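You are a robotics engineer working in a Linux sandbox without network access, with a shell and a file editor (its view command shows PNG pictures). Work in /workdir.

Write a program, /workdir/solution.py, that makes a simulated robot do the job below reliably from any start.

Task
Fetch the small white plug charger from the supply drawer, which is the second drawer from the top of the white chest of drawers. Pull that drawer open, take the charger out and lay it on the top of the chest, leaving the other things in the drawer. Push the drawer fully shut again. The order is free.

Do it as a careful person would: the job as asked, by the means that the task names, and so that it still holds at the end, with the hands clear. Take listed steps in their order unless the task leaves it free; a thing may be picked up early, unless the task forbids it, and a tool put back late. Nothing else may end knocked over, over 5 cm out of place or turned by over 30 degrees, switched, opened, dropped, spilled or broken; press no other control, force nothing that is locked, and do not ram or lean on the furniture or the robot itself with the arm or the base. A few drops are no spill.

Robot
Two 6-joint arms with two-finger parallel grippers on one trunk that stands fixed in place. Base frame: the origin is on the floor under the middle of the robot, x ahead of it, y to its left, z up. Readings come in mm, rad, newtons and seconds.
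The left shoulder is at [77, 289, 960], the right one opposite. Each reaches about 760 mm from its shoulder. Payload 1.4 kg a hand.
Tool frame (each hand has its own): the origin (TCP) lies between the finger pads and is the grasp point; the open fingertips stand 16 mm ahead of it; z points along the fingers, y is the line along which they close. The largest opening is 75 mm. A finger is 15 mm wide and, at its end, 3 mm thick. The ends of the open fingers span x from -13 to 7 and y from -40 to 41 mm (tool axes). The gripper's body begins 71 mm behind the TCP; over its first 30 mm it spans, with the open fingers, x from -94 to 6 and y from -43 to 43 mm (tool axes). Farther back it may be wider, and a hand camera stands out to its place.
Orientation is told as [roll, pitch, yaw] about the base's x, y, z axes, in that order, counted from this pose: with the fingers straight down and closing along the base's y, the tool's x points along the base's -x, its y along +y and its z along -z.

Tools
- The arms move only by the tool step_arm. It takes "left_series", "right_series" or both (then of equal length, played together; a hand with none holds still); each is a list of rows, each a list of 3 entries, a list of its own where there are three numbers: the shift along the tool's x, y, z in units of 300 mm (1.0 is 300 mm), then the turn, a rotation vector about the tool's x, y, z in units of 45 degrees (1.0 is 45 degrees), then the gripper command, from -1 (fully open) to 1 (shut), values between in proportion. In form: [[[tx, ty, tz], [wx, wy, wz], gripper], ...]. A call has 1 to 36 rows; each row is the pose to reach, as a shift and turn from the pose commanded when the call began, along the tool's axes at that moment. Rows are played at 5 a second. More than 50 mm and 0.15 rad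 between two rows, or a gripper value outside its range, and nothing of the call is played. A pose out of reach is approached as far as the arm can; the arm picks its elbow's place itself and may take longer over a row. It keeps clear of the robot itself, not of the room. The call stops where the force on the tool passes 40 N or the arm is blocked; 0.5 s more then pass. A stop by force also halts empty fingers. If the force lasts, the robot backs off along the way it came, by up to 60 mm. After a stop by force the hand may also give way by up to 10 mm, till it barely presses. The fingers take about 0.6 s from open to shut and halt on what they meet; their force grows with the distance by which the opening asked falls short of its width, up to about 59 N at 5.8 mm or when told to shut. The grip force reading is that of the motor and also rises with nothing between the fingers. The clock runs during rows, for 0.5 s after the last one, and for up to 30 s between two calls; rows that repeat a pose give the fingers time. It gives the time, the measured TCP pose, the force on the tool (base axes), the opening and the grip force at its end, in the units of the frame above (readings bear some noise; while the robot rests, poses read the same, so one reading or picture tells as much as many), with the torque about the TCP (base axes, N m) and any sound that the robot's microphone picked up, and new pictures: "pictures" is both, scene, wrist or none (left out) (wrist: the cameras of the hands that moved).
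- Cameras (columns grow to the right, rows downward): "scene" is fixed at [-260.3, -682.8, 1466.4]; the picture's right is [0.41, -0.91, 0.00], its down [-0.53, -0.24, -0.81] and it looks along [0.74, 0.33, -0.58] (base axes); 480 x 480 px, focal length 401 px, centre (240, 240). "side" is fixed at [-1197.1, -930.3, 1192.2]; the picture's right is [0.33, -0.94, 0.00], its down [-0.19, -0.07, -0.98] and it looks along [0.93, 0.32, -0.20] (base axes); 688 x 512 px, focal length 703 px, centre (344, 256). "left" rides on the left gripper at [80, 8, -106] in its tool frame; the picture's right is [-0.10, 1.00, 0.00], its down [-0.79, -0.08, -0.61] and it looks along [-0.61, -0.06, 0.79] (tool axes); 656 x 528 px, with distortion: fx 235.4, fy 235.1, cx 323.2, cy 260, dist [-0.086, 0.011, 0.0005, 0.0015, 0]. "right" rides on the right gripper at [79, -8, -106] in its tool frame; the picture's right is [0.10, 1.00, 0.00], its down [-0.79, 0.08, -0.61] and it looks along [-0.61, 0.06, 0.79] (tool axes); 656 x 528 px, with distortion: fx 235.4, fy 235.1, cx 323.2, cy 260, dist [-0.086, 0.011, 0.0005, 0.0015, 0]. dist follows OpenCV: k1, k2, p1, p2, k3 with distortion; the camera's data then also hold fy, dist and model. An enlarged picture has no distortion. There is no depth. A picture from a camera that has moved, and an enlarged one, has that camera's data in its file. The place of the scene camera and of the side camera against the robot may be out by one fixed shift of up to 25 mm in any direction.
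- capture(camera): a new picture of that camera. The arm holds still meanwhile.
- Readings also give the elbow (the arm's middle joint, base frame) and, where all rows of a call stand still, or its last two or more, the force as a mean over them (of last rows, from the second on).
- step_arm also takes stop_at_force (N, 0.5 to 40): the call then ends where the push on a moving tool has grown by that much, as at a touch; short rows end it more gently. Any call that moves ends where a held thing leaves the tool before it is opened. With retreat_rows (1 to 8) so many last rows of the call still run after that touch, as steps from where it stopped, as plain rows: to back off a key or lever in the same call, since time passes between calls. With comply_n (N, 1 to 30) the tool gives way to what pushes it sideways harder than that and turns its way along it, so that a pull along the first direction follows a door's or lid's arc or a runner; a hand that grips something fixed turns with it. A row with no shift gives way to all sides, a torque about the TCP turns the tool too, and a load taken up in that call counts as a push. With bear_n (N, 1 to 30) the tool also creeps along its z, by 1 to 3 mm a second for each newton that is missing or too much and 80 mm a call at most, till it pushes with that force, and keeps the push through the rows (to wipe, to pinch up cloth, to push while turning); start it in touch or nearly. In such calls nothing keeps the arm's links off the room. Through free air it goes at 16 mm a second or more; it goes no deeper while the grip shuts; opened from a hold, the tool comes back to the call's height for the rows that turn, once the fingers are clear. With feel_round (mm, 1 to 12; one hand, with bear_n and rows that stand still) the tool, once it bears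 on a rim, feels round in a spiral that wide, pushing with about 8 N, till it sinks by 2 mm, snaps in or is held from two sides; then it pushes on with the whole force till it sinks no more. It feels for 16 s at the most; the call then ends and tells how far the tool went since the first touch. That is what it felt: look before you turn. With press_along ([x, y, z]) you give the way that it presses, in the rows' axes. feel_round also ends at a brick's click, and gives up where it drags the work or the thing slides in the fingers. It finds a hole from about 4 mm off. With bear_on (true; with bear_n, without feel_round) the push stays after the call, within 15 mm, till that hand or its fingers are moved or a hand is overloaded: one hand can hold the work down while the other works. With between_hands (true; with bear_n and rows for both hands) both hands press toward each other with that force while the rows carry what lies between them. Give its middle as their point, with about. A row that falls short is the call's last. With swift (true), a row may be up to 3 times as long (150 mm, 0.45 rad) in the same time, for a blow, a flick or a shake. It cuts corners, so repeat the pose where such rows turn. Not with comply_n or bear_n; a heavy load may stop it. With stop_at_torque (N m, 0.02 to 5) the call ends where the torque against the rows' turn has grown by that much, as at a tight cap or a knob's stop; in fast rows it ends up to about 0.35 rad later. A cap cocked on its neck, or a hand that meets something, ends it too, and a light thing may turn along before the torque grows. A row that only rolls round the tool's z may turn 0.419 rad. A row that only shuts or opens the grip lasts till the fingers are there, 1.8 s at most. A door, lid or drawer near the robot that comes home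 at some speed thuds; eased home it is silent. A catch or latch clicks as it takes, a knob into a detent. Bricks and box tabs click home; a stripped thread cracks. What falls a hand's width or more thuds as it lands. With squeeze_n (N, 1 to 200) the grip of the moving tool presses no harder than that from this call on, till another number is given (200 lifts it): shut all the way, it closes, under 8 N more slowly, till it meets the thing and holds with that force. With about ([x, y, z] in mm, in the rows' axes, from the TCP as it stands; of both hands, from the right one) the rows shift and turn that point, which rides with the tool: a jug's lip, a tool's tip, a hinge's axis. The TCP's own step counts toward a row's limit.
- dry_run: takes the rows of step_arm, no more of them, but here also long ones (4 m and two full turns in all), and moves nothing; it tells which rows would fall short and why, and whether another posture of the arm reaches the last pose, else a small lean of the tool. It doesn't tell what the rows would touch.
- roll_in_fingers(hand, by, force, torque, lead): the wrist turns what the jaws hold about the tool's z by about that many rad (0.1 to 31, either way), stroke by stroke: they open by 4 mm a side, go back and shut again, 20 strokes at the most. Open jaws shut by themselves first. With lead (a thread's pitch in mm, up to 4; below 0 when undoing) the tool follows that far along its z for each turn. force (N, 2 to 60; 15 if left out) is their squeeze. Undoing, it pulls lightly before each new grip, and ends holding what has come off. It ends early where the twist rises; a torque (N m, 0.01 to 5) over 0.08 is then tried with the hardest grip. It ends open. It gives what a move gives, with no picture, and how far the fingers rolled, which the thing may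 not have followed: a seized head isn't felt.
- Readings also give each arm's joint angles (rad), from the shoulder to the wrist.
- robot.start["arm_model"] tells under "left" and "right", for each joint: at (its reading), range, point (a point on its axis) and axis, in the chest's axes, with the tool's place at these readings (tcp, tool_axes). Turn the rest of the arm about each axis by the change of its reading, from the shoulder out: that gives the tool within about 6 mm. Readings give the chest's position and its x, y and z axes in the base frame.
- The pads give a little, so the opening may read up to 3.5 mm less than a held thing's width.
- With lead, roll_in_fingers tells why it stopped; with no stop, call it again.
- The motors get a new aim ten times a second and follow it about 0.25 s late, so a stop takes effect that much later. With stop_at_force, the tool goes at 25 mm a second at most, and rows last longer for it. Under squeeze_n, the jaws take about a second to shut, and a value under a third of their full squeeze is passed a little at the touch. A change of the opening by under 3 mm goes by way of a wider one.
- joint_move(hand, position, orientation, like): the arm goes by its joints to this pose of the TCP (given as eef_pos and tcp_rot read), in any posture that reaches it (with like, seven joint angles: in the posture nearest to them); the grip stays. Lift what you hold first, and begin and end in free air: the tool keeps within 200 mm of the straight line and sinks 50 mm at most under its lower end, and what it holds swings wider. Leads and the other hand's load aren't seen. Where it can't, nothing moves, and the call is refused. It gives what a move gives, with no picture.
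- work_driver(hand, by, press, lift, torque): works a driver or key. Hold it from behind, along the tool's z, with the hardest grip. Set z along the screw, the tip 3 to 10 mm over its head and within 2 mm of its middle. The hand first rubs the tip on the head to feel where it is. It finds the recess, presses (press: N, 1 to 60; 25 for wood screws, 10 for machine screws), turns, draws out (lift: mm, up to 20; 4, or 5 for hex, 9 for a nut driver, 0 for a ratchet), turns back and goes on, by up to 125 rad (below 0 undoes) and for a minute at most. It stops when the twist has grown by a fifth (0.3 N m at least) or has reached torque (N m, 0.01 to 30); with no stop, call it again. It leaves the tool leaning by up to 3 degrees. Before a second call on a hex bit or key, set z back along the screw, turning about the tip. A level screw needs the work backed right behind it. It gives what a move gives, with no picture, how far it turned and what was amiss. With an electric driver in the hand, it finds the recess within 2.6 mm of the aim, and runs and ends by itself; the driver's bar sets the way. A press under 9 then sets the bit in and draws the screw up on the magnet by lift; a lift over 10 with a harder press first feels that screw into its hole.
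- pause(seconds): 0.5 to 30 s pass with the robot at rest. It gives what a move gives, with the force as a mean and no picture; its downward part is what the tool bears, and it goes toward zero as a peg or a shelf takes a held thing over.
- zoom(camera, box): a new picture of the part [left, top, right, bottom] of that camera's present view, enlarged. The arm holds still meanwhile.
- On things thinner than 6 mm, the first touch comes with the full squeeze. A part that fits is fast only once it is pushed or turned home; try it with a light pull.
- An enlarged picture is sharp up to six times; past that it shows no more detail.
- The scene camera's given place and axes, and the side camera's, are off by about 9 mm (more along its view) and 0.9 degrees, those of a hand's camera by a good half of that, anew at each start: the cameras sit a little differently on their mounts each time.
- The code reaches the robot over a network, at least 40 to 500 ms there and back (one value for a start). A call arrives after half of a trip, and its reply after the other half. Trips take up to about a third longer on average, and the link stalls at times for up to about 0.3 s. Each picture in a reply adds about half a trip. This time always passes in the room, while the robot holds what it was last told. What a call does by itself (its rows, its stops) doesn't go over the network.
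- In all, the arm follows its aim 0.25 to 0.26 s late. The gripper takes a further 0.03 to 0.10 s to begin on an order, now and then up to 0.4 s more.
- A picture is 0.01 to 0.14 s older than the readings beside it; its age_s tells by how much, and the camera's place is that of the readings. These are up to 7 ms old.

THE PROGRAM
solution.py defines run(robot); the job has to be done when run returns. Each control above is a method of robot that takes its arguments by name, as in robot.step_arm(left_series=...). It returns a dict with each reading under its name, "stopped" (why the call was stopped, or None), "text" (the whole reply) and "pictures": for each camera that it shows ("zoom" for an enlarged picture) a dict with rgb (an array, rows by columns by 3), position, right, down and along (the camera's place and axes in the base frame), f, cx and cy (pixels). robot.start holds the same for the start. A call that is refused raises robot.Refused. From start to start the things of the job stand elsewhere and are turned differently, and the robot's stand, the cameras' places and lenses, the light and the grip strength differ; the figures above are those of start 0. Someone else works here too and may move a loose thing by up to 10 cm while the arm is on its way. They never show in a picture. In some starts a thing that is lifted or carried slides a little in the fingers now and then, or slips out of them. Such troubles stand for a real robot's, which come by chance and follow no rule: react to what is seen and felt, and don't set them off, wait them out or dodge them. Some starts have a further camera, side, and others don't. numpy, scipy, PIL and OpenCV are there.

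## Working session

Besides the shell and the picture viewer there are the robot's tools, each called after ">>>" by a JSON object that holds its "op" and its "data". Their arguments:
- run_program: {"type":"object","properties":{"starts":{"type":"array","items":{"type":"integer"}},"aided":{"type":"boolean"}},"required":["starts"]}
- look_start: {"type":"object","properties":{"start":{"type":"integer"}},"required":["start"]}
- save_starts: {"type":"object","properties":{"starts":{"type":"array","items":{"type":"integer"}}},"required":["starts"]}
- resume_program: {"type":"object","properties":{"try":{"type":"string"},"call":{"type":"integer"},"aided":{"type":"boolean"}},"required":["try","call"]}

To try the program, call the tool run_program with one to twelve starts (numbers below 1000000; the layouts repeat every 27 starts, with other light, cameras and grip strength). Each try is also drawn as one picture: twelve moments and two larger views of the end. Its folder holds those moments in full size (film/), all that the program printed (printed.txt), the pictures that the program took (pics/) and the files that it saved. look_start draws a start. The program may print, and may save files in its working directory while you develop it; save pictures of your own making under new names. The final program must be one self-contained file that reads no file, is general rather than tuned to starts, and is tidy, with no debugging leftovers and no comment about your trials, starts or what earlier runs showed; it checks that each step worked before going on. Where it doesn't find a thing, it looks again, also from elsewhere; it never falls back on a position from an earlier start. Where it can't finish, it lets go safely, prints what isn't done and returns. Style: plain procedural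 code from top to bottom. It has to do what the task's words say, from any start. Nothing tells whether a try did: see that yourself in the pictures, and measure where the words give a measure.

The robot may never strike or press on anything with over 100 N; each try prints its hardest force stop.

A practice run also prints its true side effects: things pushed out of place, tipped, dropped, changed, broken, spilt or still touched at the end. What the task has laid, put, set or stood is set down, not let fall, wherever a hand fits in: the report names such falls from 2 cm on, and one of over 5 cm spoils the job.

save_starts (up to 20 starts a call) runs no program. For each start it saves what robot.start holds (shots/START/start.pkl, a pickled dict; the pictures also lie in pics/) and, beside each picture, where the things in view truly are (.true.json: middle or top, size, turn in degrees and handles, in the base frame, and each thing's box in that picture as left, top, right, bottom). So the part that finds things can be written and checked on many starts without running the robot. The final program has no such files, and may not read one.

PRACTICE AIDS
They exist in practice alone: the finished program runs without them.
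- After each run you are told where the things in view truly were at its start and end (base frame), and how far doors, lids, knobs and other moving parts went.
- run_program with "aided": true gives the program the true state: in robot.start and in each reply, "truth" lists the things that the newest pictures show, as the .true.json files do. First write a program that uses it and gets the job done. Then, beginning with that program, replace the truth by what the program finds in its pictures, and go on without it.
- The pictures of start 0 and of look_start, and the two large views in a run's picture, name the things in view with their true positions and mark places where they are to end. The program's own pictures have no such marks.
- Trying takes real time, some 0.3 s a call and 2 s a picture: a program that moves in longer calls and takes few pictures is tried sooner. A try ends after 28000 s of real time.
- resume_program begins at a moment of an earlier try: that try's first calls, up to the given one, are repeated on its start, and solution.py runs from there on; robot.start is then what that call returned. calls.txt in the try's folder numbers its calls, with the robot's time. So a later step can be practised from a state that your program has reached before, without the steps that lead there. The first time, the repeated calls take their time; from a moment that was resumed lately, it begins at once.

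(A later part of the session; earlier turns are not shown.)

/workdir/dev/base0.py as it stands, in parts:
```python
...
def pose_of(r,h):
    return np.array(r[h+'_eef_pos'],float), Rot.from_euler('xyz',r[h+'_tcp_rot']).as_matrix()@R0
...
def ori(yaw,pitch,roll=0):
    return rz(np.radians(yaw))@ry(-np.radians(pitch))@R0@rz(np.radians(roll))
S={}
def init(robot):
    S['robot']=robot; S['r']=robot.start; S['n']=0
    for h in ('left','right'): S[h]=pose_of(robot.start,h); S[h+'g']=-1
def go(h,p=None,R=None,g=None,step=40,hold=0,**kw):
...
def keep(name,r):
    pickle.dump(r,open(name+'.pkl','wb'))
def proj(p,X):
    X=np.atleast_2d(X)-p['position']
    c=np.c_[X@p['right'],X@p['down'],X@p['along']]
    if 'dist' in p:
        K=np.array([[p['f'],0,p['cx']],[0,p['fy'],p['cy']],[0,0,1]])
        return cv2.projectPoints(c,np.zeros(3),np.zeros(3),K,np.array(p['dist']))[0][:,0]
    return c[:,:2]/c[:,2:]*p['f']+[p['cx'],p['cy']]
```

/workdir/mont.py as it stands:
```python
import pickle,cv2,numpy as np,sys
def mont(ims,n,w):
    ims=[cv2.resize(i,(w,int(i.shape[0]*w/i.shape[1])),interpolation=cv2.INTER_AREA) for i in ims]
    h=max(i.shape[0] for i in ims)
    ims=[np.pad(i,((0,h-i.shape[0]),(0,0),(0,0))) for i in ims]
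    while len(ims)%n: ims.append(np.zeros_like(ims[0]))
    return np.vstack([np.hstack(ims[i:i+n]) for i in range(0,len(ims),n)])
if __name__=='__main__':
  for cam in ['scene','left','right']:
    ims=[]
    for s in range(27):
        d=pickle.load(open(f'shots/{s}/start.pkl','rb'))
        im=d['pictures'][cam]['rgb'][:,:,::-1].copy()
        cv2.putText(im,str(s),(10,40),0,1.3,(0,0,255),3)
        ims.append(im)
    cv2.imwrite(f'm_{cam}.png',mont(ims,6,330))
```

```bash
cd /workdir; ls runs/004_start0 runs/004_start0/*/; head -40 runs/004_start0/printed.txt; cat runs/004_start0/calls.txt
```

```text
runs/004_start0:
calls.txt
film
film.png
g0.pkl
g1.pkl
g2.pkl
g3.pkl
pics
printed.txt
solution.py
v1.pkl
v2.pkl
v3.pkl
v4.pkl

runs/004_start0/film/:
00_0s.png
01_0s.png
02_9s.png
03_9s.png
04_9s.png
05_15s.png
06_15s.png
07_18s.png
08_18s.png
09_18s.png
10_21s.png
11_21s.png

runs/004_start0/pics/:
000_left.json
000_left.png
000_right.json
000_right.png
000_scene.json
000_scene.png
000_side.json
000_side.png
003_zoom.json
003_zoom.png
006_zoom.json
006_zoom.png
008_zoom.json
008_zoom.png
011_zoom.json
011_zoom.png
012_left.json
012_left.png
013_left.json
013_left.png
013_scene.json
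013_scene.png
014_left.json
014_left.png
015_left.json
015_left.png
016_zoom.json
016_zoom.png
right t 1.8 cmd [ 250. -420. 1050.] err [  8.8  56.4 -17.2] rot [-0.2 -0.1  5.9] F [-1.3, 0.9, -1.7] gap 75.1 q [-0.326, -0.059, 0.0, 1.672, 1.525, 1.574, 0.094] None
left t 4.6 cmd [ 400.  230. 1000.] err [ 7.  -3.5 -0.2] rot [-0.6 -2.1  0.3] F [-5.2, 1.3, -2.8] gap 75.3 q [0.283, 0.435, 0.0, 1.211, 1.459, 1.571, -0.635] None
time_s: 4.6
left_eef_pos: [407.0, 226.5, 999.8]
left_tcp_rot: [0.023, -0.031, -0.92]
left_wrist_force: [-5.2, 1.3, -2.8]
left_mean force: [-6.41, 1.55, -4.15]
left_ft_torque: [-0.05, -0.27, 0.04]
left_finger_gap: 75.3
left_grip_force: 0.1
left_joint angles: [0.283, 0.435, 0.0, 1.211, 1.459, 1.571, -0.635]
left_elbow: [186.5, 264.7, 1200.8]
right_eef_pos: [258.9, -363.6, 1032.8]
right_tcp_rot: [-0.003, -0.003, -0.421]
right_wrist_force: [-2.4, 1.0, -1.1]
right_mean force: [-1.76, 0.86, -2.18]
right_ft_torque: [-0.01, -0.04, -0.08]
right_finger_gap: 75.1
right_grip_force: 0.0
right_joint angles: [-0.326, -0.059, 0.0, 1.672, 1.525, 1.574, 0.094]
right_elbow: [62.4, -297.5, 1222.7]
left joints allow a turn about the tool's z of: [1.396, -2.793]
chest position: [-0.2, 0.1, 960.0]
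chest axes: [[1.0, 0.0, 0.0], [0.0, 1.0, 0.0], [0.0, 0.0, 1.0]]
dict_keys(['stopped', 'text', 'time_s', 'left_eef_pos', 'left_tcp_rot', 'left_wrist_force', 'left_mean force', 'left_ft_torque', 'left_finger_gap', 'left_grip_force', 'left_joint angles', 'left_elbow', 'right_eef_pos', 'right_tcp_rot', 'right_wrist_force', 'right_mean force', 'right_ft_torque', 'right_finger_gap', 'right_grip_force', 'right_joint angles', 'right_elbow', "left joints allow a turn about the tool's z of", 'chest position', 'chest axes', 'truth', 'pictures'])
3.66 times; it has an f, cx and cy of its own
dict_keys(['stopped', 'text', '3.66 times; it has an f, cx and cy of its own', 'truth', 'pictures']) (512, 688, 3)
left t 8.6 cmd [ 400.  230. 1000.] err [ 6.3 -0.4 -4.4] rot [-0.1 -1.  -0.4] F [3.0, -0.7, -0.4] gap 75.3 q [0.115, 0.433, 0.0, 1.232, 1.459, 1.571, 0.754] None
left t 10.5 cmd [ 400.  230. 1000.] err [ 6.3 -0.6 -4.4] rot [-0.1 -1.  -0.2] F [1.1, -0.6, -0.7] gap 0.1 q [0.115, 0.433, 0.0, 1.232, 1.459, 1.571, 0.757] None
left t 14.6 cmd [ 400.  230. 1000.] err [10.3 -1.9 -4.2] rot [-0.5 -1.6  0.3] F [4.4, -1.3, 1.2] gap 0.1 q [0.276, 0.454, 0.0, 1.201, 1.459, 1.569, -0.644] None
left t 16.3 cmd [300. 150. 900.] err [0.6 1.6 1.6] rot [ 0.2  0.4 -0.2] F [5.4, -0.3, 1.8] gap 75.0 q [0.525, -0.204, 0.0, 2.363, 0.473, 1.484, -0.152] None
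left t 17.7 cmd [330. 150. 750.] err [ 2.  -2.4  2.5] rot [-0.4 -1.   0.4] F [-0.3, -1.6, 0.4] gap 75.0 q [0.443, 0.426, 0.0, 2.784, -0.857, 1.395, -0.178] None
left t 19.5 cmd [469.2  42.6 633. ] err [ 2.8 -1.   3.4] rot [-0.3 -0.6 -0.2] F [-2.7, 2.1, 1.2] gap 75.0 q [0.529, 1.199, 0.0, 1.993, -1.019, 1.459, -0.08] None
left t 20.6 cmd [520.8   2.3 587.2] err [1.3 0.7 6.1] rot [-0.3 -0.6 -0.2] F [-5.2, 3.5, 6.4] gap 75.0 q [0.546, 1.422, 0.0, 1.573, -0.824, 1.471, -0.07] None
2.55 times; it has an f, cx and cy of its own
[{'name': 'second white chest drawer', 'centre': [526.0, -314.0, 527.0], 'handles': [[566.0, -33.0, 547.0], [245.0, -354.0, 547.0]], 'moves': 'slides', 'axis': [-0.71, 0.71, 0.0], 'now': 0.0, 'shut_open': [0.0, 343.0]}, {'name': 'white chest top', 'top': [573.0, -361.0, 820.0], 'size': [888.0, 438.0], 'yaw': -135.0}, {'name': 'tea towel', 'centre': [327.0, -467.0, 823.0], 'corners': [[345.0, -328.0, 821.0], [185.0, -496.0, 821.0], [304.0, -605.0, 821.0], [465.0, -437.0, 821.0]], 'top_z': 836.0, 'own_corners': [[465.0, -437.0, 821.0], [461.0, -431.0, 823.0], [456.0, -438.0, 824.0], [457.0, -442.0, 825.0]], 'lies_open': 0.27}, {'name': 'measuring jug', 'centre': [551.0, -325.0, 892.0], 'size': [173.0, 120.0, 145.0], 'yaw': -115.0, 'tilt': 0, 'foot_top_z': [820.0, 965.0], 'handles': [[517.0, -398.0, 900.0]]}, {'name': 'top white chest drawer', 'centre': [527.0, -315.0, 696.0], 'handles': [[566.0, -33.0, 715.0], [245.0, -354.0, 715.0]], 'moves': 'slides', 'axis': [-0.71, 0.71, 0.0], 'now': 0.0, 'shut_open': [0.0, 343.0]}, {'name': 'mug', 'centre': [410.0, -665.0, 867.0], 'size': [116.0, 78.0, 95.0], 'yaw': 175.0, 'tilt': 0, 'foot_top_z': [820.0, 915.0], 'handles': [[357.0, -660.0, 875.0]]}, {'name': 'third white chest drawer', 'centre': [526.0, -314.0, 345.0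], 'handles': [[566.0, -33.0, 366.0], [245.0, -354.0, 366.0]], 'moves': 'slides', 'axis': [-0.71, 0.71, 0.0], 'now': 0.0, 'shut_open': [0.0, 343.0]}, {'name': 'water bottle', 'centre': [792.0, -85.0, 926.0], 'size': [64.0, 64.0, 213.0], 'yaw': -155.0, 'tilt': 0, 'foot_top_z': [820.0, 1033.0]}]
1 1.8 s step_arm
2 4.6 s step_arm
3 4.6 s zoom
4 8.6 s step_arm
5 8.7 s zoom
6 10.5 s step_arm
7 10.6 s zoom
8 14.6 s step_arm
9 14.7 s zoom
10 16.3 s step_arm
11 17.7 s step_arm
12 19.5 s step_arm
13 20.6 s step_arm
14 20.7 s zoom
```

```bash
cd /workdir/dev; cat > ov.py <<'E'
from base0 import *
ims=[]
for i in range(4):
    z=pickle.load(open(f'../runs/004_start0/g{i}.pkl','rb')); pic=z['pictures']['zoom']
    p,R=pose_of(z,'left'); im=cv2.resize(pic['rgb'][:,:,::-1].copy(),None,fx=1.5,fy=1.5)
    im=np.clip((im/255.)**0.6*255,0,255).astype(np.uint8)
    ax=0 if abs(R[:,0]@pic['along'])<0.5 else 1
    for a in range(-150,151,50):
        for zz in range(-250,51,50):
            X=np.zeros(3);X[ax]=a;X[2]=zz
            if ax==1: X[0]=-20
            u,v=proj(pic,p+R@X)[0]*1.5
            cv2.circle(im,(int(u),int(v)),2,(0,0,255),-1)
            if zz==50: cv2.putText(im,'xy'[ax]+str(a),(int(u)-15,int(v)+15),0,.45,(0,0,255),1)
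            if a==150: cv2.putText(im,str(zz),(int(u)+4,int(v)),0,.45,(0,0,255),1)
    ims.append(im[:,200:850])
cv2.imwrite('m.png',np.vstack([np.hstack(ims[:2]),np.hstack(ims[2:])]))
ims=[pickle.load(open(f'../runs/004_start0/v{i}.pkl','rb'))['pictures'][c]['rgb'][:,:,::-1] for i,c in [(1,'left'),(2,'left'),(3,'left'),(4,'zoom')]]
ims=[cv2.resize(i,(656,528)) for i in ims]
cv2.imwrite('m2.png',np.vstack([np.hstack(ims[:2]),np.hstack(ims[2:])]))
E
python3 ov.py
```

```text
(no output)
```

View /workdir/dev/m.png

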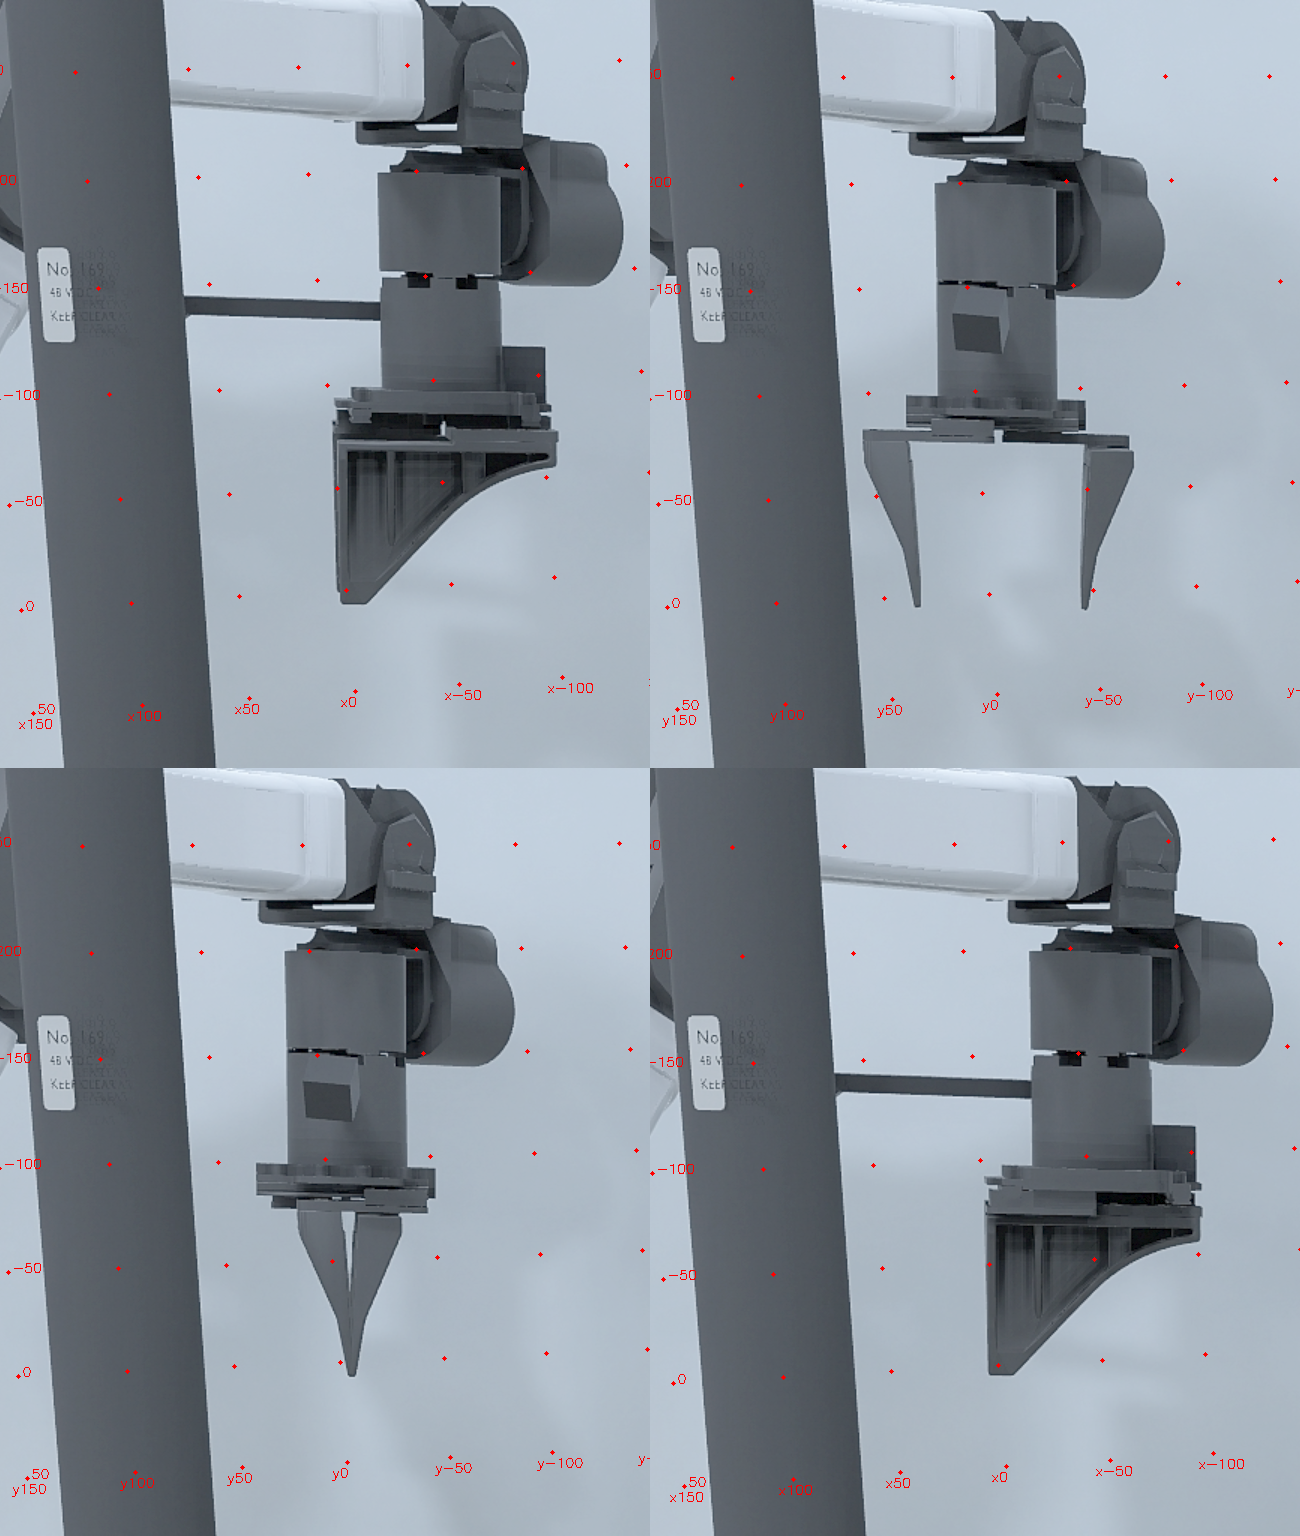

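View /workdir/dev/m2.png

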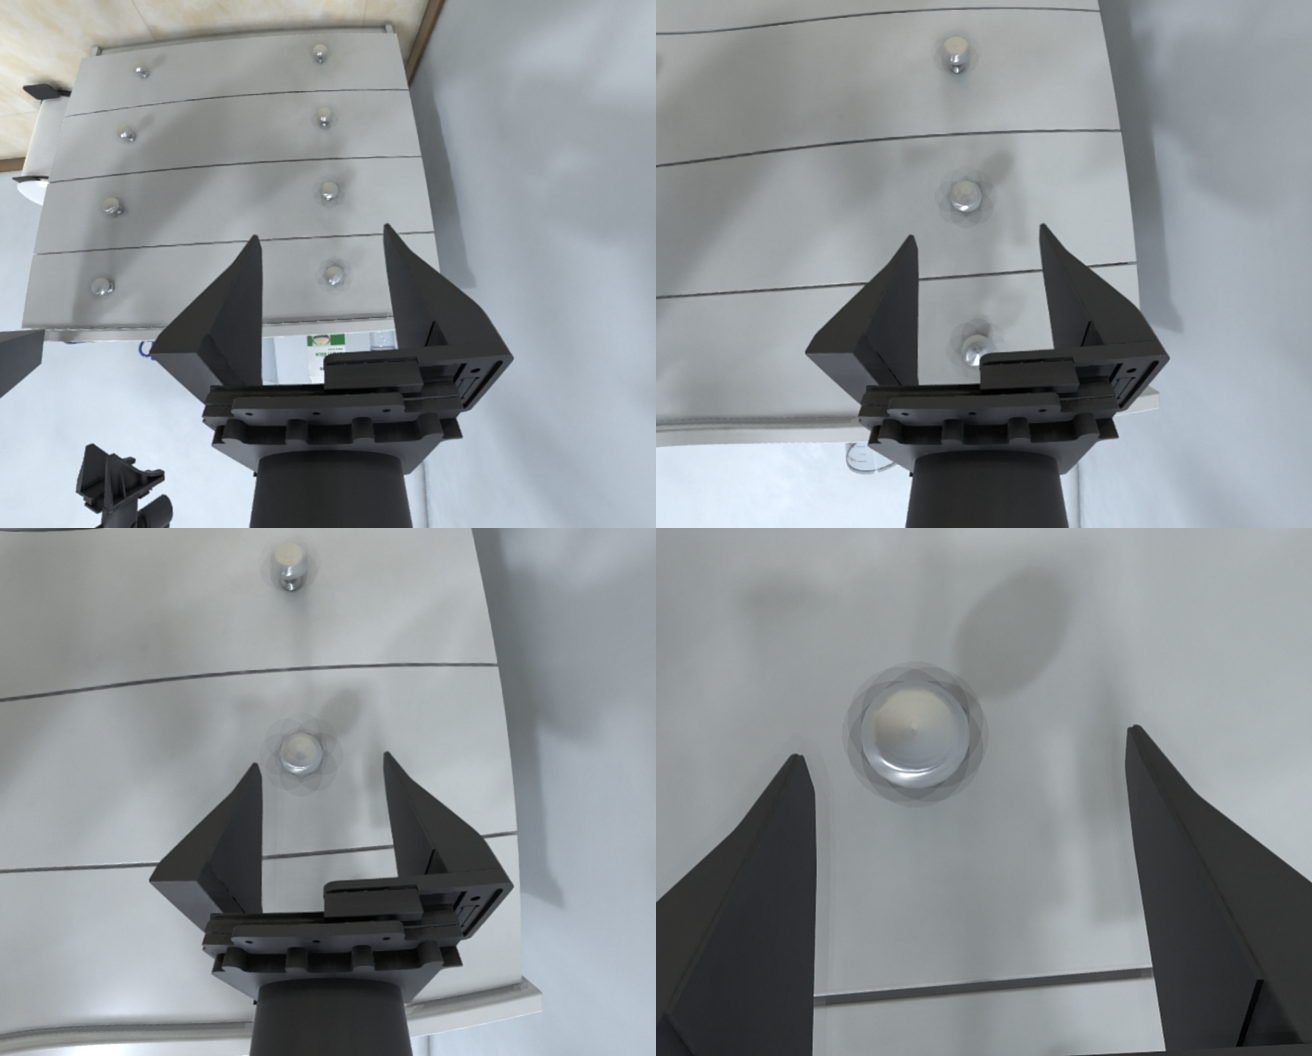

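```bash
cd /workdir/dev; cat > c0.py <<'E'
from base0 import *
for s in range(14):
    d=pickle.load(open(f'../shots/{s}/start.pkl','rb'))
    out=[]
    for h in ('left','right'):
        p,R=pose_of(d,h);c=d['pictures'][h]
        out+=[(R.T@(c['position']-p)).round(1),(R.T@c['along']),(R.T@c['right'])]
    print(s,*out)
z=pickle.load(open('../runs/004_start0/v3.pkl','rb'))
print(proj(z['pictures']['left'],[[566,-33,547],[566,-33,366]]))
z=pickle.load(open('../runs/004_start0/v1.pkl','rb'))
print(proj(z['pictures']['left'],[[566,-33,547],[566,-33,366],[245,-354,547],[245,-354,715]]))
E
python3 c0.py
cat > e2.py <<'E'
def run(robot):
    init(robot)
    r=go('right',[250,-420,1050],ori(-30,0)); print(r['text'].split('time_s')[0], r['text'][-300:])
    S['right']=pose_of(r,'right')
    go('left',[300,150,900],ori(-40,30),g=-1)
    r=go('left',[330,150,750],ori(-40,45))
    kn=np.array([566,-33,547.]); n=np.array([-1,1,0])/2**.5
    R=ori(-42,60)
    r=go('left',kn-R[:,2]*70,R)
    r=go('left',kn+n*2-[0,0,3],R,step=10,pictures='wrist',stop_at_force=20); keep('k1',r)
    r=go('left',g=1,hold=3,pictures='wrist'); keep('k2',r)
    for d in (20,60,120,180,240,300):
        r=go('left',kn+n*d,R,step=12); print([ (t['now']) for t in r['truth'] if t['name'].startswith('second')],r['left_grip_force'])
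    r=go('left',g=-0.5,hold=2,pictures='both'); keep('k3',r)
    r=go('left',S['left'][0]-R[:,2]*30,pictures='both'); 
    r=go('left',S['left'][0]+[0,0,150],pictures='both'); keep('k4',r)
    r=go('left',[400,0,780],ori(-45,0),g=-1,pictures='both'); keep('k5',r)
    r=go('left',[420,-80,800],ori(-45,-15),pictures='both'); keep('k6',r)
    for t in r['truth']: print(t)
E
cat base0.py e2.py > ../solution.py
```

```text
0 [  80.7    7.  -105.3] [-0.609 -0.061  0.791] [-0.098  0.995  0.001] [  80.5   -7.9 -105.2] [-0.609  0.06   0.791] [ 0.097  0.995 -0.001]
1 [  80.8    7.  -105.4] [-0.611 -0.061  0.789] [-0.097  0.995  0.001] [  80.4   -7.7 -104.8] [-0.611  0.058  0.79 ] [0.097 0.995 0.002]
2 [  80.8    7.1 -105.5] [-0.609 -0.061  0.791] [-0.098  0.995  0.001] [  78.8   -7.8 -103.1] [-0.609  0.059  0.791] [0.096 0.995 0.   ]
3 [  79.5    6.4 -105.3] [-0.609 -0.062  0.791] [-0.098  0.995  0.002] [  80.    -8.2 -105.2] [-0.609  0.058  0.791] [0.097 0.995 0.002]
4 [  79.     8.8 -105.6] [-0.609 -0.061  0.791] [-0.097  0.995  0.002] [  79.2   -7.4 -105.3] [-0.61   0.058  0.79 ] [0.096 0.995 0.001]
5 [  79.     8.9 -104. ] [-0.611 -0.06   0.789] [-0.098  0.995 -0.   ] [  79.7   -7.4 -105.3] [-0.611  0.06   0.789] [0.098 0.995 0.001]
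6 [  80.7    8.7 -105.4] [-0.609 -0.06   0.791] [-0.097  0.995  0.   ] [  79.9   -6.8 -104.9] [-0.609  0.059  0.791] [0.098 0.995 0.001]
7 [  78.4    8.6 -105.8] [-0.609 -0.061  0.791] [-0.098  0.995  0.001] [  79.    -8.  -105.2] [-0.61   0.059  0.79 ] [0.097 0.995 0.001]
8 [  79.     6.9 -105.5] [-0.609 -0.059  0.791] [-0.096  0.995  0.   ] [  79.4   -8.2 -105.5] [-0.609  0.061  0.791] [ 0.098  0.995 -0.002]
9 [  80.9    7.9 -105.6] [-0.61  -0.059  0.79 ] [-0.097  0.995 -0.   ] [  80.3   -7.9 -105.1] [-0.609  0.061  0.791] [ 0.098  0.995 -0.001]
10 [  78.2    7.4 -105.4] [-0.609 -0.06   0.791] [-0.098  0.995 -0.   ] [  79.3   -8.2 -105.2] [-0.609  0.061  0.791] [ 0.099  0.995 -0.001]
11 [  77.9    7.9 -105.7] [-0.609 -0.059  0.791] [-0.096  0.995 -0.   ] [  78.9   -8.2 -105.2] [-0.609  0.061  0.791] [ 0.098  0.995 -0.001]
12 [  80.2    6.7 -105.5] [-0.608 -0.061  0.791] [-0.1    0.995 -0.001] [  80.2   -8.  -105.2] [-0.609  0.059  0.791] [ 0.095  0.996 -0.002]
13 [  80.7    7.7 -105.5] [-0.609 -0.058  0.791] [-0.097  0.995 -0.002] [  79.8   -7.5 -105.7] [-0.609  0.059  0.791] [0.098 0.995 0.   ]
[[322.877 196.775]
 [305.847 -10.933]]
[[332.06  169.871]
 [325.091  90.803]
 [107.366 189.819]
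 [102.911 272.97 ]]
```

>>> {"op": "run_program", "data": {"starts": [0], "aided": true}}

```text
start 0: the program ran to its end; ended at 27 s after 17 calls; force stops 0; side effects: none; picture: runs/005_start0/film.png
truly, at the start (base frame, mm): second white chest drawer middle [526.0, -314.0, 527.0], slid to 0.0 (shut 0.0, open 343.0); white chest top top [573.0, -361.0, 820.0], turned -135.0 degrees; measuring jug middle [551.0, -325.0, 892.0], turned -115.0 degrees; tea towel middle [327.0, -467.0, 823.0], its own corners [[465.0, -437.0, 821.0], [461.0, -431.0, 823.0], [456.0, -438.0, 824.0], [457.0, -442.0, 825.0]], 27% lying open; top white chest drawer middle [527.0, -315.0, 696.0], slid to 0.0 (shut 0.0, open 343.0)
truly, at the end (base frame, mm): second white chest drawer middle [373.0, -161.0, 527.0], slid to 216.8 (shut 0.0, open 343.0); plug charger middle [424.0, -171.0, 505.0], turned -61.0 degrees; white chest top top [573.0, -361.0, 820.0], turned -135.0 degrees; tea towel middle [327.0, -467.0, 823.0], its own corners [[465.0, -437.0, 821.0], [461.0, -431.0, 823.0], [456.0, -438.0, 824.0], [457.0, -442.0, 825.0]], 27% lying open; pencil middle [550.0, -41.0, 497.0], turned 143.0 degrees; pen middle [494.0, -140.0, 498.0], turned 141.0 degrees; comb middle [635.0, 1.0, 495.0], turned 145.0 degrees; hex key middle [291.0, -180.0, 496.0], turned 143.0 degrees; measuring jug middle [551.0, -325.0, 892.0], turned -115.0 degrees; top white chest drawer middle [527.0, -315.0, 696.0], slid to 0.0 (shut 0.0, open 343.0); hex key middle [363.0, -257.0, 496.0], turned 136.0 degrees; mug middle [410.0, -665.0, 867.0], turned 175.0 degrees; torch middle [282.0, -309.0, 516.0], turned 135.0 degrees; water bottle middle [792.0, -85.0, 926.0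], turned -155.0 degrees
truly, parts that move: second white chest drawer slides from 0 (shut) to 343 (open) mm: 0 at the start, 0 to 216.8 on the way, 216.8 at the end; top white chest drawer slides from 0 (shut) to 343 (open) mm: 0 at the start, 0 to 0 on the way, 0 at the end; third white chest drawer slides from 0 (shut) to 343 (open) mm: 0 at the start, 0 to 0 on the way, 0 at the end
 -17.2  -0.3] F [-6.9, 6.0, 1.7] gap 75.2 q [0.7, 1.403, 0.0, 0.377, 1.192, 1.552, -0.089] None
{'name': 'second white chest drawer', 'centre': [373.0, -161.0, 527.0], 'handles': [[413.0, 120.0, 547.0], [92.0, -201.0, 547.0]], 'moves': 'slides', 'axis': [-0.71, 0.71, 0.0], 'now': 216.8, 'shut_open': [0.0, 343.0]}
{'name': 'plug charger', 'centre': [424.0, -171.0, 505.0], 'size': [62.0, 36.0, 24.0], 'yaw': -61.0, 'tilt': 0, 'foot_top_z': [493.0, 517.0]}
{'name': 'white chest top', 'top': [573.0, -361.0, 820.0], 'size': [888.0, 438.0], 'yaw': -135.0}
{'name': 'tea towel', 'centre': [327.0, -467.0, 823.0], 'corners': [[345.0, -328.0, 821.0], [185.0, -496.0, 821.0], [304.0, -605.0, 821.0], [465.0, -437.0, 821.0]], 'top_z': 836.0, 'own_corners': [[465.0, -437.0, 821.0], [461.0, -431.0, 823.0], [456.0, -438.0, 824.0], [457.0, -442.0, 825.0]], 'lies_open': 0.27}
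{'name': 'pencil', 'centre': [550.0, -41.0, 497.0], 'size': [172.0, 8.0, 8.0], 'yaw': 143.0, 'tilt': 0, 'foot_top_z': [493.0, 501.0]}
{'name': 'pen', 'centre': [494.0, -140.0, 498.0], 'size': [142.0, 12.0, 10.0], 'yaw': 141.0, 'tilt': 0, 'foot_top_z': [493.0, 503.0]}
{'name': 'comb', 'centre': [635.0, 1.0, 495.0], 'size': [175.0, 40.0, 4.0], 'yaw': 145.0, 'tilt': 0, 'foot_top_z': [493.0, 497.0]}
{'name': 'hex key', 'centre': [291.0, -180.0, 496.0], 'size': [95.0, 36.0, 5.0], 'yaw': 143.0, 'tilt': 0, 'foot_top_z': [493.0, 498.0], 'handles': [[308.0, -173.0, 496.0]]}
{'name': 'measuring jug', 'centre': [551.0, -325.0, 892.0], 'size': [173.0, 120.0, 145.0], 'yaw': -115.0, 'tilt': 0, 'foot_top_z': [820.0, 965.0], 'handles': [[517.0, -398.0, 900.0]]}
{'name': 'top white chest drawer', 'centre': [527.0, -315.0, 696.0], 'handles': [[566.0, -33.0, 715.0], [245.0, -354.0, 715.0]], 'moves': 'slides', 'axis': [-0.71, 0.71, 0.0], 'now': 0.0, 'shut_open': [0.0, 343.0]}
{'name': 'hex key', 'centre': [363.0, -257.0, 496.0], 'size': [95.0, 36.0, 5.0], 'yaw': 136.0, 'tilt': 0, 'foot_top_z': [493.0, 498.0], 'handles': [[380.0, -253.0, 496.0]]}
{'name': 'mug', 'centre': [410.0, -665.0, 867.0], 'size': [116.0, 78.0, 95.0], 'yaw': 175.0, 'tilt': 0, 'foot_top_z': [820.0, 915.0], 'handles': [[357.0, -660.0, 875.0]]}
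{'name': 'torch', 'centre': [282.0, -309.0, 516.0], 'size': [167.0, 44.0, 44.0], 'yaw': 135.0, 'tilt': 0, 'foot_top_z': [493.0, 538.0], 'handles': [[299.0, -325.0, 511.0]]}
{'name': 'water bottle', 'centre': [792.0, -85.0, 926.0], 'size': [64.0, 64.0, 213.0], 'yaw': -155.0, 'tilt': 0, 'foot_top_z': [820.0, 1033.0]}
```

```bash
cd /workdir/dev; grep -v "^{" ../runs/005_start0/printed.txt | cut -c1-260; cat > show.py <<'E'
import sys,cv2,numpy as np,pickle
sys.path.insert(0,'/workdir')
from mont import mont
n=int(sys.argv[1]);w=int(sys.argv[2]);ims=[]
for a in sys.argv[3:]:
    if ':' in a:
        f,c=a.split(':');ims.append(pickle.load(open(f,'rb'))['pictures'][c]['rgb'][:,:,::-1].copy())
    else: ims.append(cv2.imread(a))
cv2.imwrite('/workdir/dev/m.png',mont(ims,n,w))
E
R=../runs/005_start0; python3 show.py 3 560 $R/k1.pkl:left $R/k2.pkl:left $R/k3.pkl:left $R/k4.pkl:left $R/k5.pkl:left $R/k6.pkl:left
```

```text
right t 1.8 cmd [ 250. -420. 1050.] err [  8.7  55.9 -17.6] rot [-0.4 -0.1  6.3] F [-1.5, 1.3, -1.9] gap 75.1 q [-0.326, -0.059, 0.0, 1.674, 1.524, 1.578, 0.089] None
 out of reach, approached as far as the arm can: row 6 (row 6: joint 4 at its end (1 is at the shoulder); short by 21.0 mm and 0.035 rad)
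right joints allow a turn about the tool's z of: [1.047, -1.222]
chest position: [-0.2, 0.1, 960.0]
chest axes: [[1.0, 0.0, 0.0], [0.0, 1.0, 0.0], [0.0, 0.0, 1.0]]
left t 4.0 cmd [300. 150. 900.] err [ 0.  -0.7 -0.5] rot [0.2 0.4 0.4] F [3.3, -3.1, 1.4] gap 75.3 q [0.536, -0.199, 0.0, 2.367, 0.464, 1.492, -0.136] None
left t 5.3 cmd [330. 150. 750.] err [5.6 0.  3.4] rot [-0.4 -1.   0.5] F [-2.3, -1.1, 1.7] gap 75.3 q [0.428, 0.422, 0.0, 2.775, -0.843, 1.388, -0.188] None
left t 7.5 cmd [520.9   7.6 582. ] err [3.5 1.5 4.9] rot [-0.3 -1.   0.3] F [-3.8, 3.3, 6.4] gap 75.3 q [0.513, 1.485, 0.0, 1.578, -0.974, 1.386, -0.113] None
left t 10.9 cmd [564.6 -31.6 544. ] err [ 3.1 -1.2  6.3] rot [-0.5 -0.9 -0.2] F [-4.7, 3.8, 7.0] gap 75.3 q [0.541, 1.738, 0.0, 1.054, -0.709, 1.403, -0.099] None
left t 12.5 cmd [564.6 -31.6 544. ] err [ -6.7 -12.6   5. ] rot [-0.7  0.2 -2.4] F [-3.3, 0.0, 3.9] gap 32.7 q [0.559, 1.738, 0.0, 1.052, -0.693, 1.377, -0.099] None
left t 13.6 cmd [551.9 -18.9 547. ] err [ -4.2 -14.7   2.9] rot [-1.7 -1.1 -2.4] F [7.5, -7.0, -9.9] gap 32.7 q [0.55, 1.709, 0.0, 1.175, -0.812, 1.368, -0.099] None
[14.9] 59.2
left t 15.0 cmd [523.6   9.4 547. ] err [ -3.1 -15.3   1.8] rot [-1.6 -1.1 -2.5] F [2.9, -5.3, -4.4] gap 32.7 q [0.529, 1.644, 0.0, 1.408, -0.977, 1.351, -0.112] None
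[52.7] 58.7
left t 16.6 cmd [481.1  51.9 547. ] err [ -5.2 -12.6   1.1] rot [-0.9 -0.8 -2.4] F [0.6, -4.1, -6.2] gap 32.7 q [0.487, 1.59, 0.0, 1.703, -1.203, 1.318, -0.14] None
[115.0] 59.1
left t 18.4 cmd [438.7  94.3 547. ] err [ -5.3 -11.1  -0.3] rot [-0.7 -1.  -2.4] F [-0.6, -4.7, -5.3] gap 32.7 q [0.428, 1.599, 0.0, 1.922, -1.422, 1.269, -0.175] None
[174.4] 59.0
left t 19.7 cmd [396.3 136.7 547. ] err [  7.6 -23.1  -1.9] rot [ 0.3 -0.  -2.4] F [-1.4, -6.6, -4.3] gap 32.7 q [0.377, 1.614, 0.0, 2.049, -1.531, 1.229, -0.213] None
[214.7] 59.1
left t 20.5 cmd [353.9 179.1 547. ] err [ 47.4 -63.3  -2.3] rot [ 0.3  0.3 -2.6] F [-1.2, -9.2, -4.4] gap 32.7 q [0.372, 1.614, 0.0, 2.058, -1.532, 1.222, -0.216] None
[216.7] 58.7
left t 21.9 cmd [353.9 179.1 547. ] err [ 51.1 -52.1  -2.7] rot [ 0.2  0.6 -1. ] F [-0.3, -0.5, -2.6] gap 56.0 q [0.339, 1.614, 0.0, 2.063, -1.532, 1.218, -0.215] None
left t 22.7 cmd [334.6 196.5 562. ] err [ 64.  -62.7 -14.5] rot [ 0.7  1.7 -0.6] F [-1.7, -0.2, -4.0] gap 56.0 q [0.325, 1.595, 0.0, 2.103, -1.532, 1.211, -0.222] None
left t 24.2 cmd [334.6 196.5 712. ] err [ 72.1 -66.5 -10.3] rot [ 0.5  0.9 -0.6] F [1.6, 0.6, -5.3] gap 56.0 q [0.33, 0.932, 0.0, 2.529, -1.309, 1.215, -0.22] None
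left t 26.4 cmd [400.   0. 780.] err [ 65.4 -39.7 -16.9] rot [-7.  -6.5 -0.3] F [-7.6, 6.1, 1.6] gap 75.2 q [0.698, 1.407, 0.0, 0.386, 1.183, 1.552, -0.091] None
left t 27.3 cmd [420. -80. 800.] err [ 45.5  39.4 -33. ] rot [-17.7 -17.2  -0.3] F [-6.9, 6.0, 1.7] gap 75.2 q [0.7, 1.403, 0.0, 0.377, 1.192, 1.552, -0.089] None
```

View /workdir/dev/m.png

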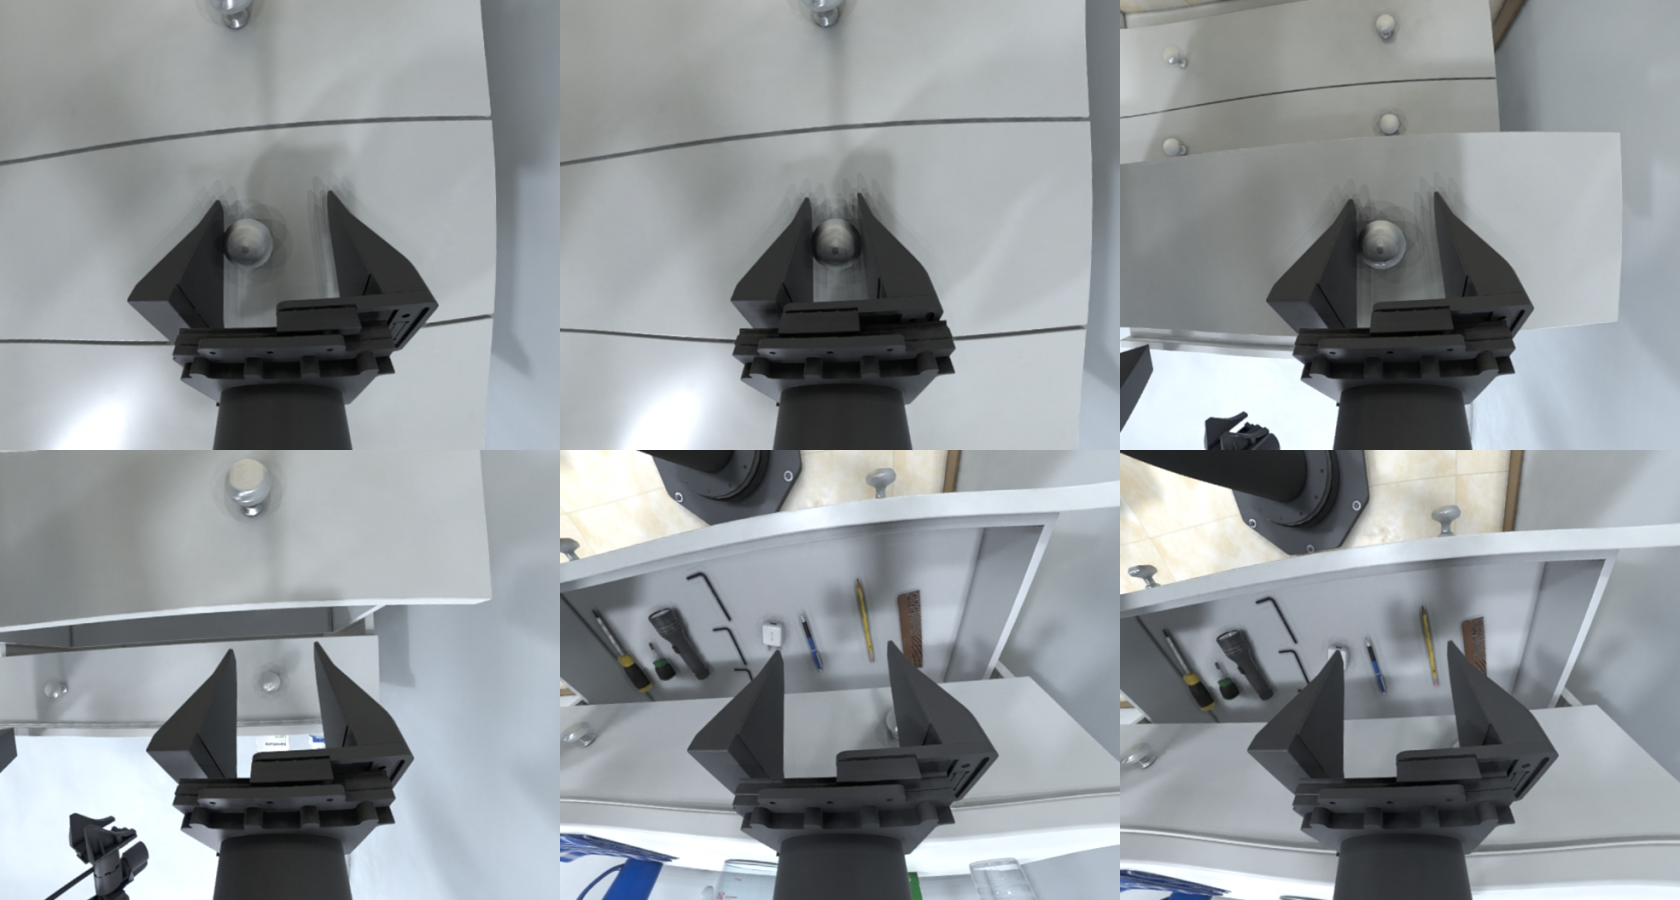

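```bash
cd /workdir/dev; cat > e3.py <<'E'
def run(robot):
    init(robot)
    def shots(name,boxes):
        for i,b in enumerate(boxes):
            z=robot.zoom(camera='side',box=b); keep(f'{name}{i}',z)
    go('left',[300,150,950],ori(-40,30),g=-1)
    r=go('left',[330,150,750],ori(-40,45),pictures='wrist'); keep('w0',r)
    kn=np.array([566,-33,547.]); n=np.array([-1,1,0])/2**.5
    R=ori(-42,55)
    r=go('left',kn-R[:,2]*70,R,pictures='wrist'); keep('w1',r)
    r=go('left',kn+n*2-[0,0,3],R,step=10,pictures='wrist',stop_at_force=20); keep('k1',r)
    r=go('left',g=1,hold=3)
    for d,pit in ((100,55),(200,50),(260,45),(300,42)):
        r=go('left',kn+n*d,ori(-42,pit),step=12); print([ (t['now']) for t in r['truth'] if t['name'].startswith('second')],r['left_grip_force'],r['text'][-330:-120])
    r=go('left',g=-1,hold=2,pictures='both'); keep('k3',r)
    S['left']=pose_of(r,'left')
    r=go('left',S['left'][0]+[0,0,200],ori(-42,30),pictures='both'); 
    r=go('left',[330,60,850],ori(-45,10),g=-1,pictures='both'); keep('k5',r)
    keep('s1',robot.capture(camera='side'))
    keep('s2',robot.capture(camera='scene'))
    for t in r['truth']: print(t)
E
cat base0.py e3.py > ../solution.py
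```

```text
(no output)
```

>>> {"op": "run_program", "data": {"starts": [9], "aided": true}}

```text
start 9: the program ran to its end; ended at 30 s after 14 calls; force stops 0; side effects: none; picture: runs/006_start9/film.png
truly, at the start (base frame, mm): second white chest drawer middle [526.0, -314.0, 527.0], slid to 0.0 (shut 0.0, open 343.0); white chest top top [573.0, -361.0, 820.0], turned -135.0 degrees; measuring jug middle [551.0, -325.0, 892.0], turned -115.0 degrees; tea towel middle [327.0, -467.0, 823.0], its own corners [[465.0, -437.0, 821.0], [461.0, -431.0, 823.0], [456.0, -438.0, 824.0], [457.0, -442.0, 825.0]], 27% lying open; top white chest drawer middle [527.0, -315.0, 696.0], slid to 0.0 (shut 0.0, open 343.0)
truly, at the end (base frame, mm): second white chest drawer middle [322.0, -110.0, 527.0], slid to 288.1 (shut 0.0, open 343.0); plug charger middle [484.0, -170.0, 505.0], turned 31.0 degrees; white chest top top [573.0, -361.0, 820.0], turned -135.0 degrees; measuring jug middle [551.0, -325.0, 892.0], turned -115.0 degrees; tea towel middle [327.0, -467.0, 823.0], its own corners [[465.0, -437.0, 821.0], [461.0, -431.0, 823.0], [456.0, -438.0, 824.0], [457.0, -442.0, 825.0]], 27% lying open; hex key middle [282.0, -88.0, 496.0], turned 143.0 degrees; pencil middle [500.0, 9.0, 497.0], turned 143.0 degrees; top white chest drawer middle [527.0, -315.0, 696.0], slid to 0.0 (shut 0.0, open 343.0); pen middle [485.0, -48.0, 498.0], turned 141.0 degrees; hex key middle [353.0, -165.0, 496.0], turned 136.0 degrees; comb middle [585.0, 52.0, 495.0], turned 145.0 degrees; torch middle [273.0, -218.0, 516.0], turned 135.0 degrees
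truly, parts that move: second white chest drawer slides from 0 (shut) to 343 (open) mm: 0 at the start, 0 to 288.3 on the way, 288.1 at the end; top white chest drawer slides from 0 (shut) to 343 (open) mm: 0 at the start, 0 to 0 on the way, 0 at the end; third white chest drawer slides from 0 (shut) to 343 (open) mm: 0 at the start, 0 to 0 on the way, 0 at the end
[-1.7 -0.9 -1.7] F [0.4, 0.2, 0.6] gap 75.0 q [0.29, 1.454, 0.0, 2.253, -1.269, 1.243, -0.346] None
left t 26.7 cmd [358.2 170.  745. ] err [-4.6  3.1 -2.1] rot [1.8 1.2 1.4] F [0.4, 0.1, -3.6] gap 75.0 q [0.372, 0.435, 0.0, 2.461, -0.22, 1.424, -0.304] None
left t 28.7 cmd [330.  60. 850.] err [ 2.4  0.5 -0.7] rot [1.5 0.9 1.6] F [-4.9, 4.4, -0.4] gap 75.0 q [0.726, 0.475, 0.0, 1.751, 0.771, 1.573, -0.031] None
{'name': 'second white chest drawer', 'centre': [322.0, -110.0, 527.0], 'handles': [[363.0, 170.0, 547.0], [42.0, -151.0, 547.0]], 'moves': 'slides', 'axis': [-0.71, 0.71, 0.0], 'now': 288.1, 'shut_open': [0.0, 343.0]}
{'name': 'plug charger', 'centre': [484.0, -170.0, 505.0], 'size': [62.0, 36.0, 24.0], 'yaw': 31.0, 'tilt': 0, 'foot_top_z': [493.0, 517.0]}
{'name': 'white chest top', 'top': [573.0, -361.0, 820.0], 'size': [888.0, 438.0], 'yaw': -135.0}
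{'name': 'measuring jug', 'centre': [551.0, -325.0, 892.0], 'size': [173.0, 120.0, 145.0], 'yaw': -115.0, 'tilt': 0, 'foot_top_z': [820.0, 965.0], 'handles': [[517.0, -398.0, 900.0]]}
{'name': 'tea towel', 'centre': [327.0, -467.0, 823.0], 'corners': [[345.0, -328.0, 821.0], [185.0, -496.0, 821.0], [304.0, -605.0, 821.0], [465.0, -437.0, 821.0]], 'top_z': 836.0, 'own_corners': [[465.0, -437.0, 821.0], [461.0, -431.0, 823.0], [456.0, -438.0, 824.0], [457.0, -442.0, 825.0]], 'lies_open': 0.27}
{'name': 'hex key', 'centre': [282.0, -88.0, 496.0], 'size': [95.0, 36.0, 5.0], 'yaw': 143.0, 'tilt': 0, 'foot_top_z': [493.0, 498.0], 'handles': [[299.0, -82.0, 496.0]]}
{'name': 'pencil', 'centre': [500.0, 9.0, 497.0], 'size': [172.0, 8.0, 8.0], 'yaw': 143.0, 'tilt': 0, 'foot_top_z': [493.0, 501.0]}
{'name': 'top white chest drawer', 'centre': [527.0, -315.0, 696.0], 'handles': [[566.0, -33.0, 715.0], [245.0, -354.0, 715.0]], 'moves': 'slides', 'axis': [-0.71, 0.71, 0.0], 'now': 0.0, 'shut_open': [0.0, 343.0]}
{'name': 'pen', 'centre': [485.0, -48.0, 498.0], 'size': [142.0, 12.0, 10.0], 'yaw': 141.0, 'tilt': 0, 'foot_top_z': [493.0, 503.0]}
{'name': 'hex key', 'centre': [353.0, -165.0, 496.0], 'size': [95.0, 36.0, 5.0], 'yaw': 136.0, 'tilt': 0, 'foot_top_z': [493.0, 498.0], 'handles': [[371.0, -161.0, 496.0]]}
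{'name': 'comb', 'centre': [585.0, 52.0, 495.0], 'size': [175.0, 40.0, 4.0], 'yaw': 145.0, 'tilt': 0, 'foot_top_z': [493.0, 497.0]}
{'name': 'torch', 'centre': [273.0, -218.0, 516.0], 'size': [167.0, 44.0, 44.0], 'yaw': 135.0, 'tilt': 0, 'foot_top_z': [493.0, 538.0], 'handles': [[290.0, -234.0, 511.0]]}
```

```bash
cd /workdir/dev; R=../runs/006_start9; grep -v "^{" $R/printed.txt | cut -c1-200 | grep -v '^$' | head -24;  python3 show.py 2 688 $R/k5.pkl:left $R/s1.pkl:side
```

```text
left t 2.3 cmd [300. 150. 950.] err [ 0.  -0.3  1.6] rot [0.4 0.2 0.3] F [0.9, -3.1, 1.2] gap 74.9 q [0.536, -0.257, 0.0, 2.199, 0.688, 1.496, -0.138] None
left t 4.5 cmd [330. 150. 750.] err [-1.4  0.1  4.2] rot [-0.1 -0.2  0.3] F [-0.1, -0.9, 3.5] gap 74.9 q [0.436, 0.4, 0.0, 2.791, -0.82, 1.389, -0.183] None
left t 7.1 cmd [523.4   5.4 587.2] err [-0.3  2.2  5.8] rot [-0.2 -0.9  0.1] F [-4.7, 2.8, 5.8] gap 74.9 q [0.522, 1.424, 0.0, 1.573, -0.819, 1.403, -0.124] None
left t 10.9 cmd [564.6 -31.6 544. ] err [5.6 0.4 5.5] rot [-0.3 -0.8 -0.2] F [-8.3, 5.7, 8.9] gap 74.9 q [0.541, 1.721, 0.0, 0.998, -0.545, 1.414, -0.115] None
left t 13.2 cmd [564.6 -31.6 544. ] err [ 0.8 -5.2  5.1] rot [-0.6 -0.3 -1.2] F [-4.1, 3.2, 5.6] gap 34.3 q [0.55, 1.721, 0.0, 0.997, -0.538, 1.4, -0.113] None
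left t 16.0 cmd [495.3  37.7 547. ] err [ 3.2 -7.5  1. ] rot [-0.8 -1.  -1.2] F [7.9, -3.0, -4.9] gap 34.3 q [0.496, 1.555, 0.0, 1.592, -0.974, 1.356, -0.147] None
[95.0] 55.9 03, -0.01]
right_finger_gap: 75.0
right_grip_force: 0.0
right_joint angles: [0.457, 0.124, 0.0, 1.691, 1.319, 1.564, 0.457]
right_elbow: [106.6, -277.8, 1223.0]
left joints allow a turn about the tool's z of: [
left t 18.7 cmd [424.6 108.4 547. ] err [ 0.5 -5.3 -1.1] rot [-0.7 -0.5 -1.2] F [3.6, -2.2, -2.0] gap 34.3 q [0.412, 1.477, 0.0, 1.988, -1.178, 1.306, -0.218] None
[196.6] 55.9 0.05, 0.0]
right_finger_gap: 75.0
right_grip_force: 0.0
right_joint angles: [0.457, 0.124, 0.0, 1.691, 1.319, 1.564, 0.457]
right_elbow: [106.6, -277.8, 1223.0]
left joints allow a turn about the tool's z of: [
left t 20.6 cmd [382.2 150.8 547. ] err [ 1.1 -6.5 -1.8] rot [-1.2 -0.6 -1.2] F [1.8, -3.3, -1.7] gap 34.3 q [0.346, 1.456, 0.0, 2.161, -1.237, 1.274, -0.284] None
[252.7] 55.7 4, -0.02]
right_finger_gap: 75.0
right_grip_force: 0.0
right_joint angles: [0.457, 0.124, 0.0, 1.691, 1.319, 1.564, 0.457]
```

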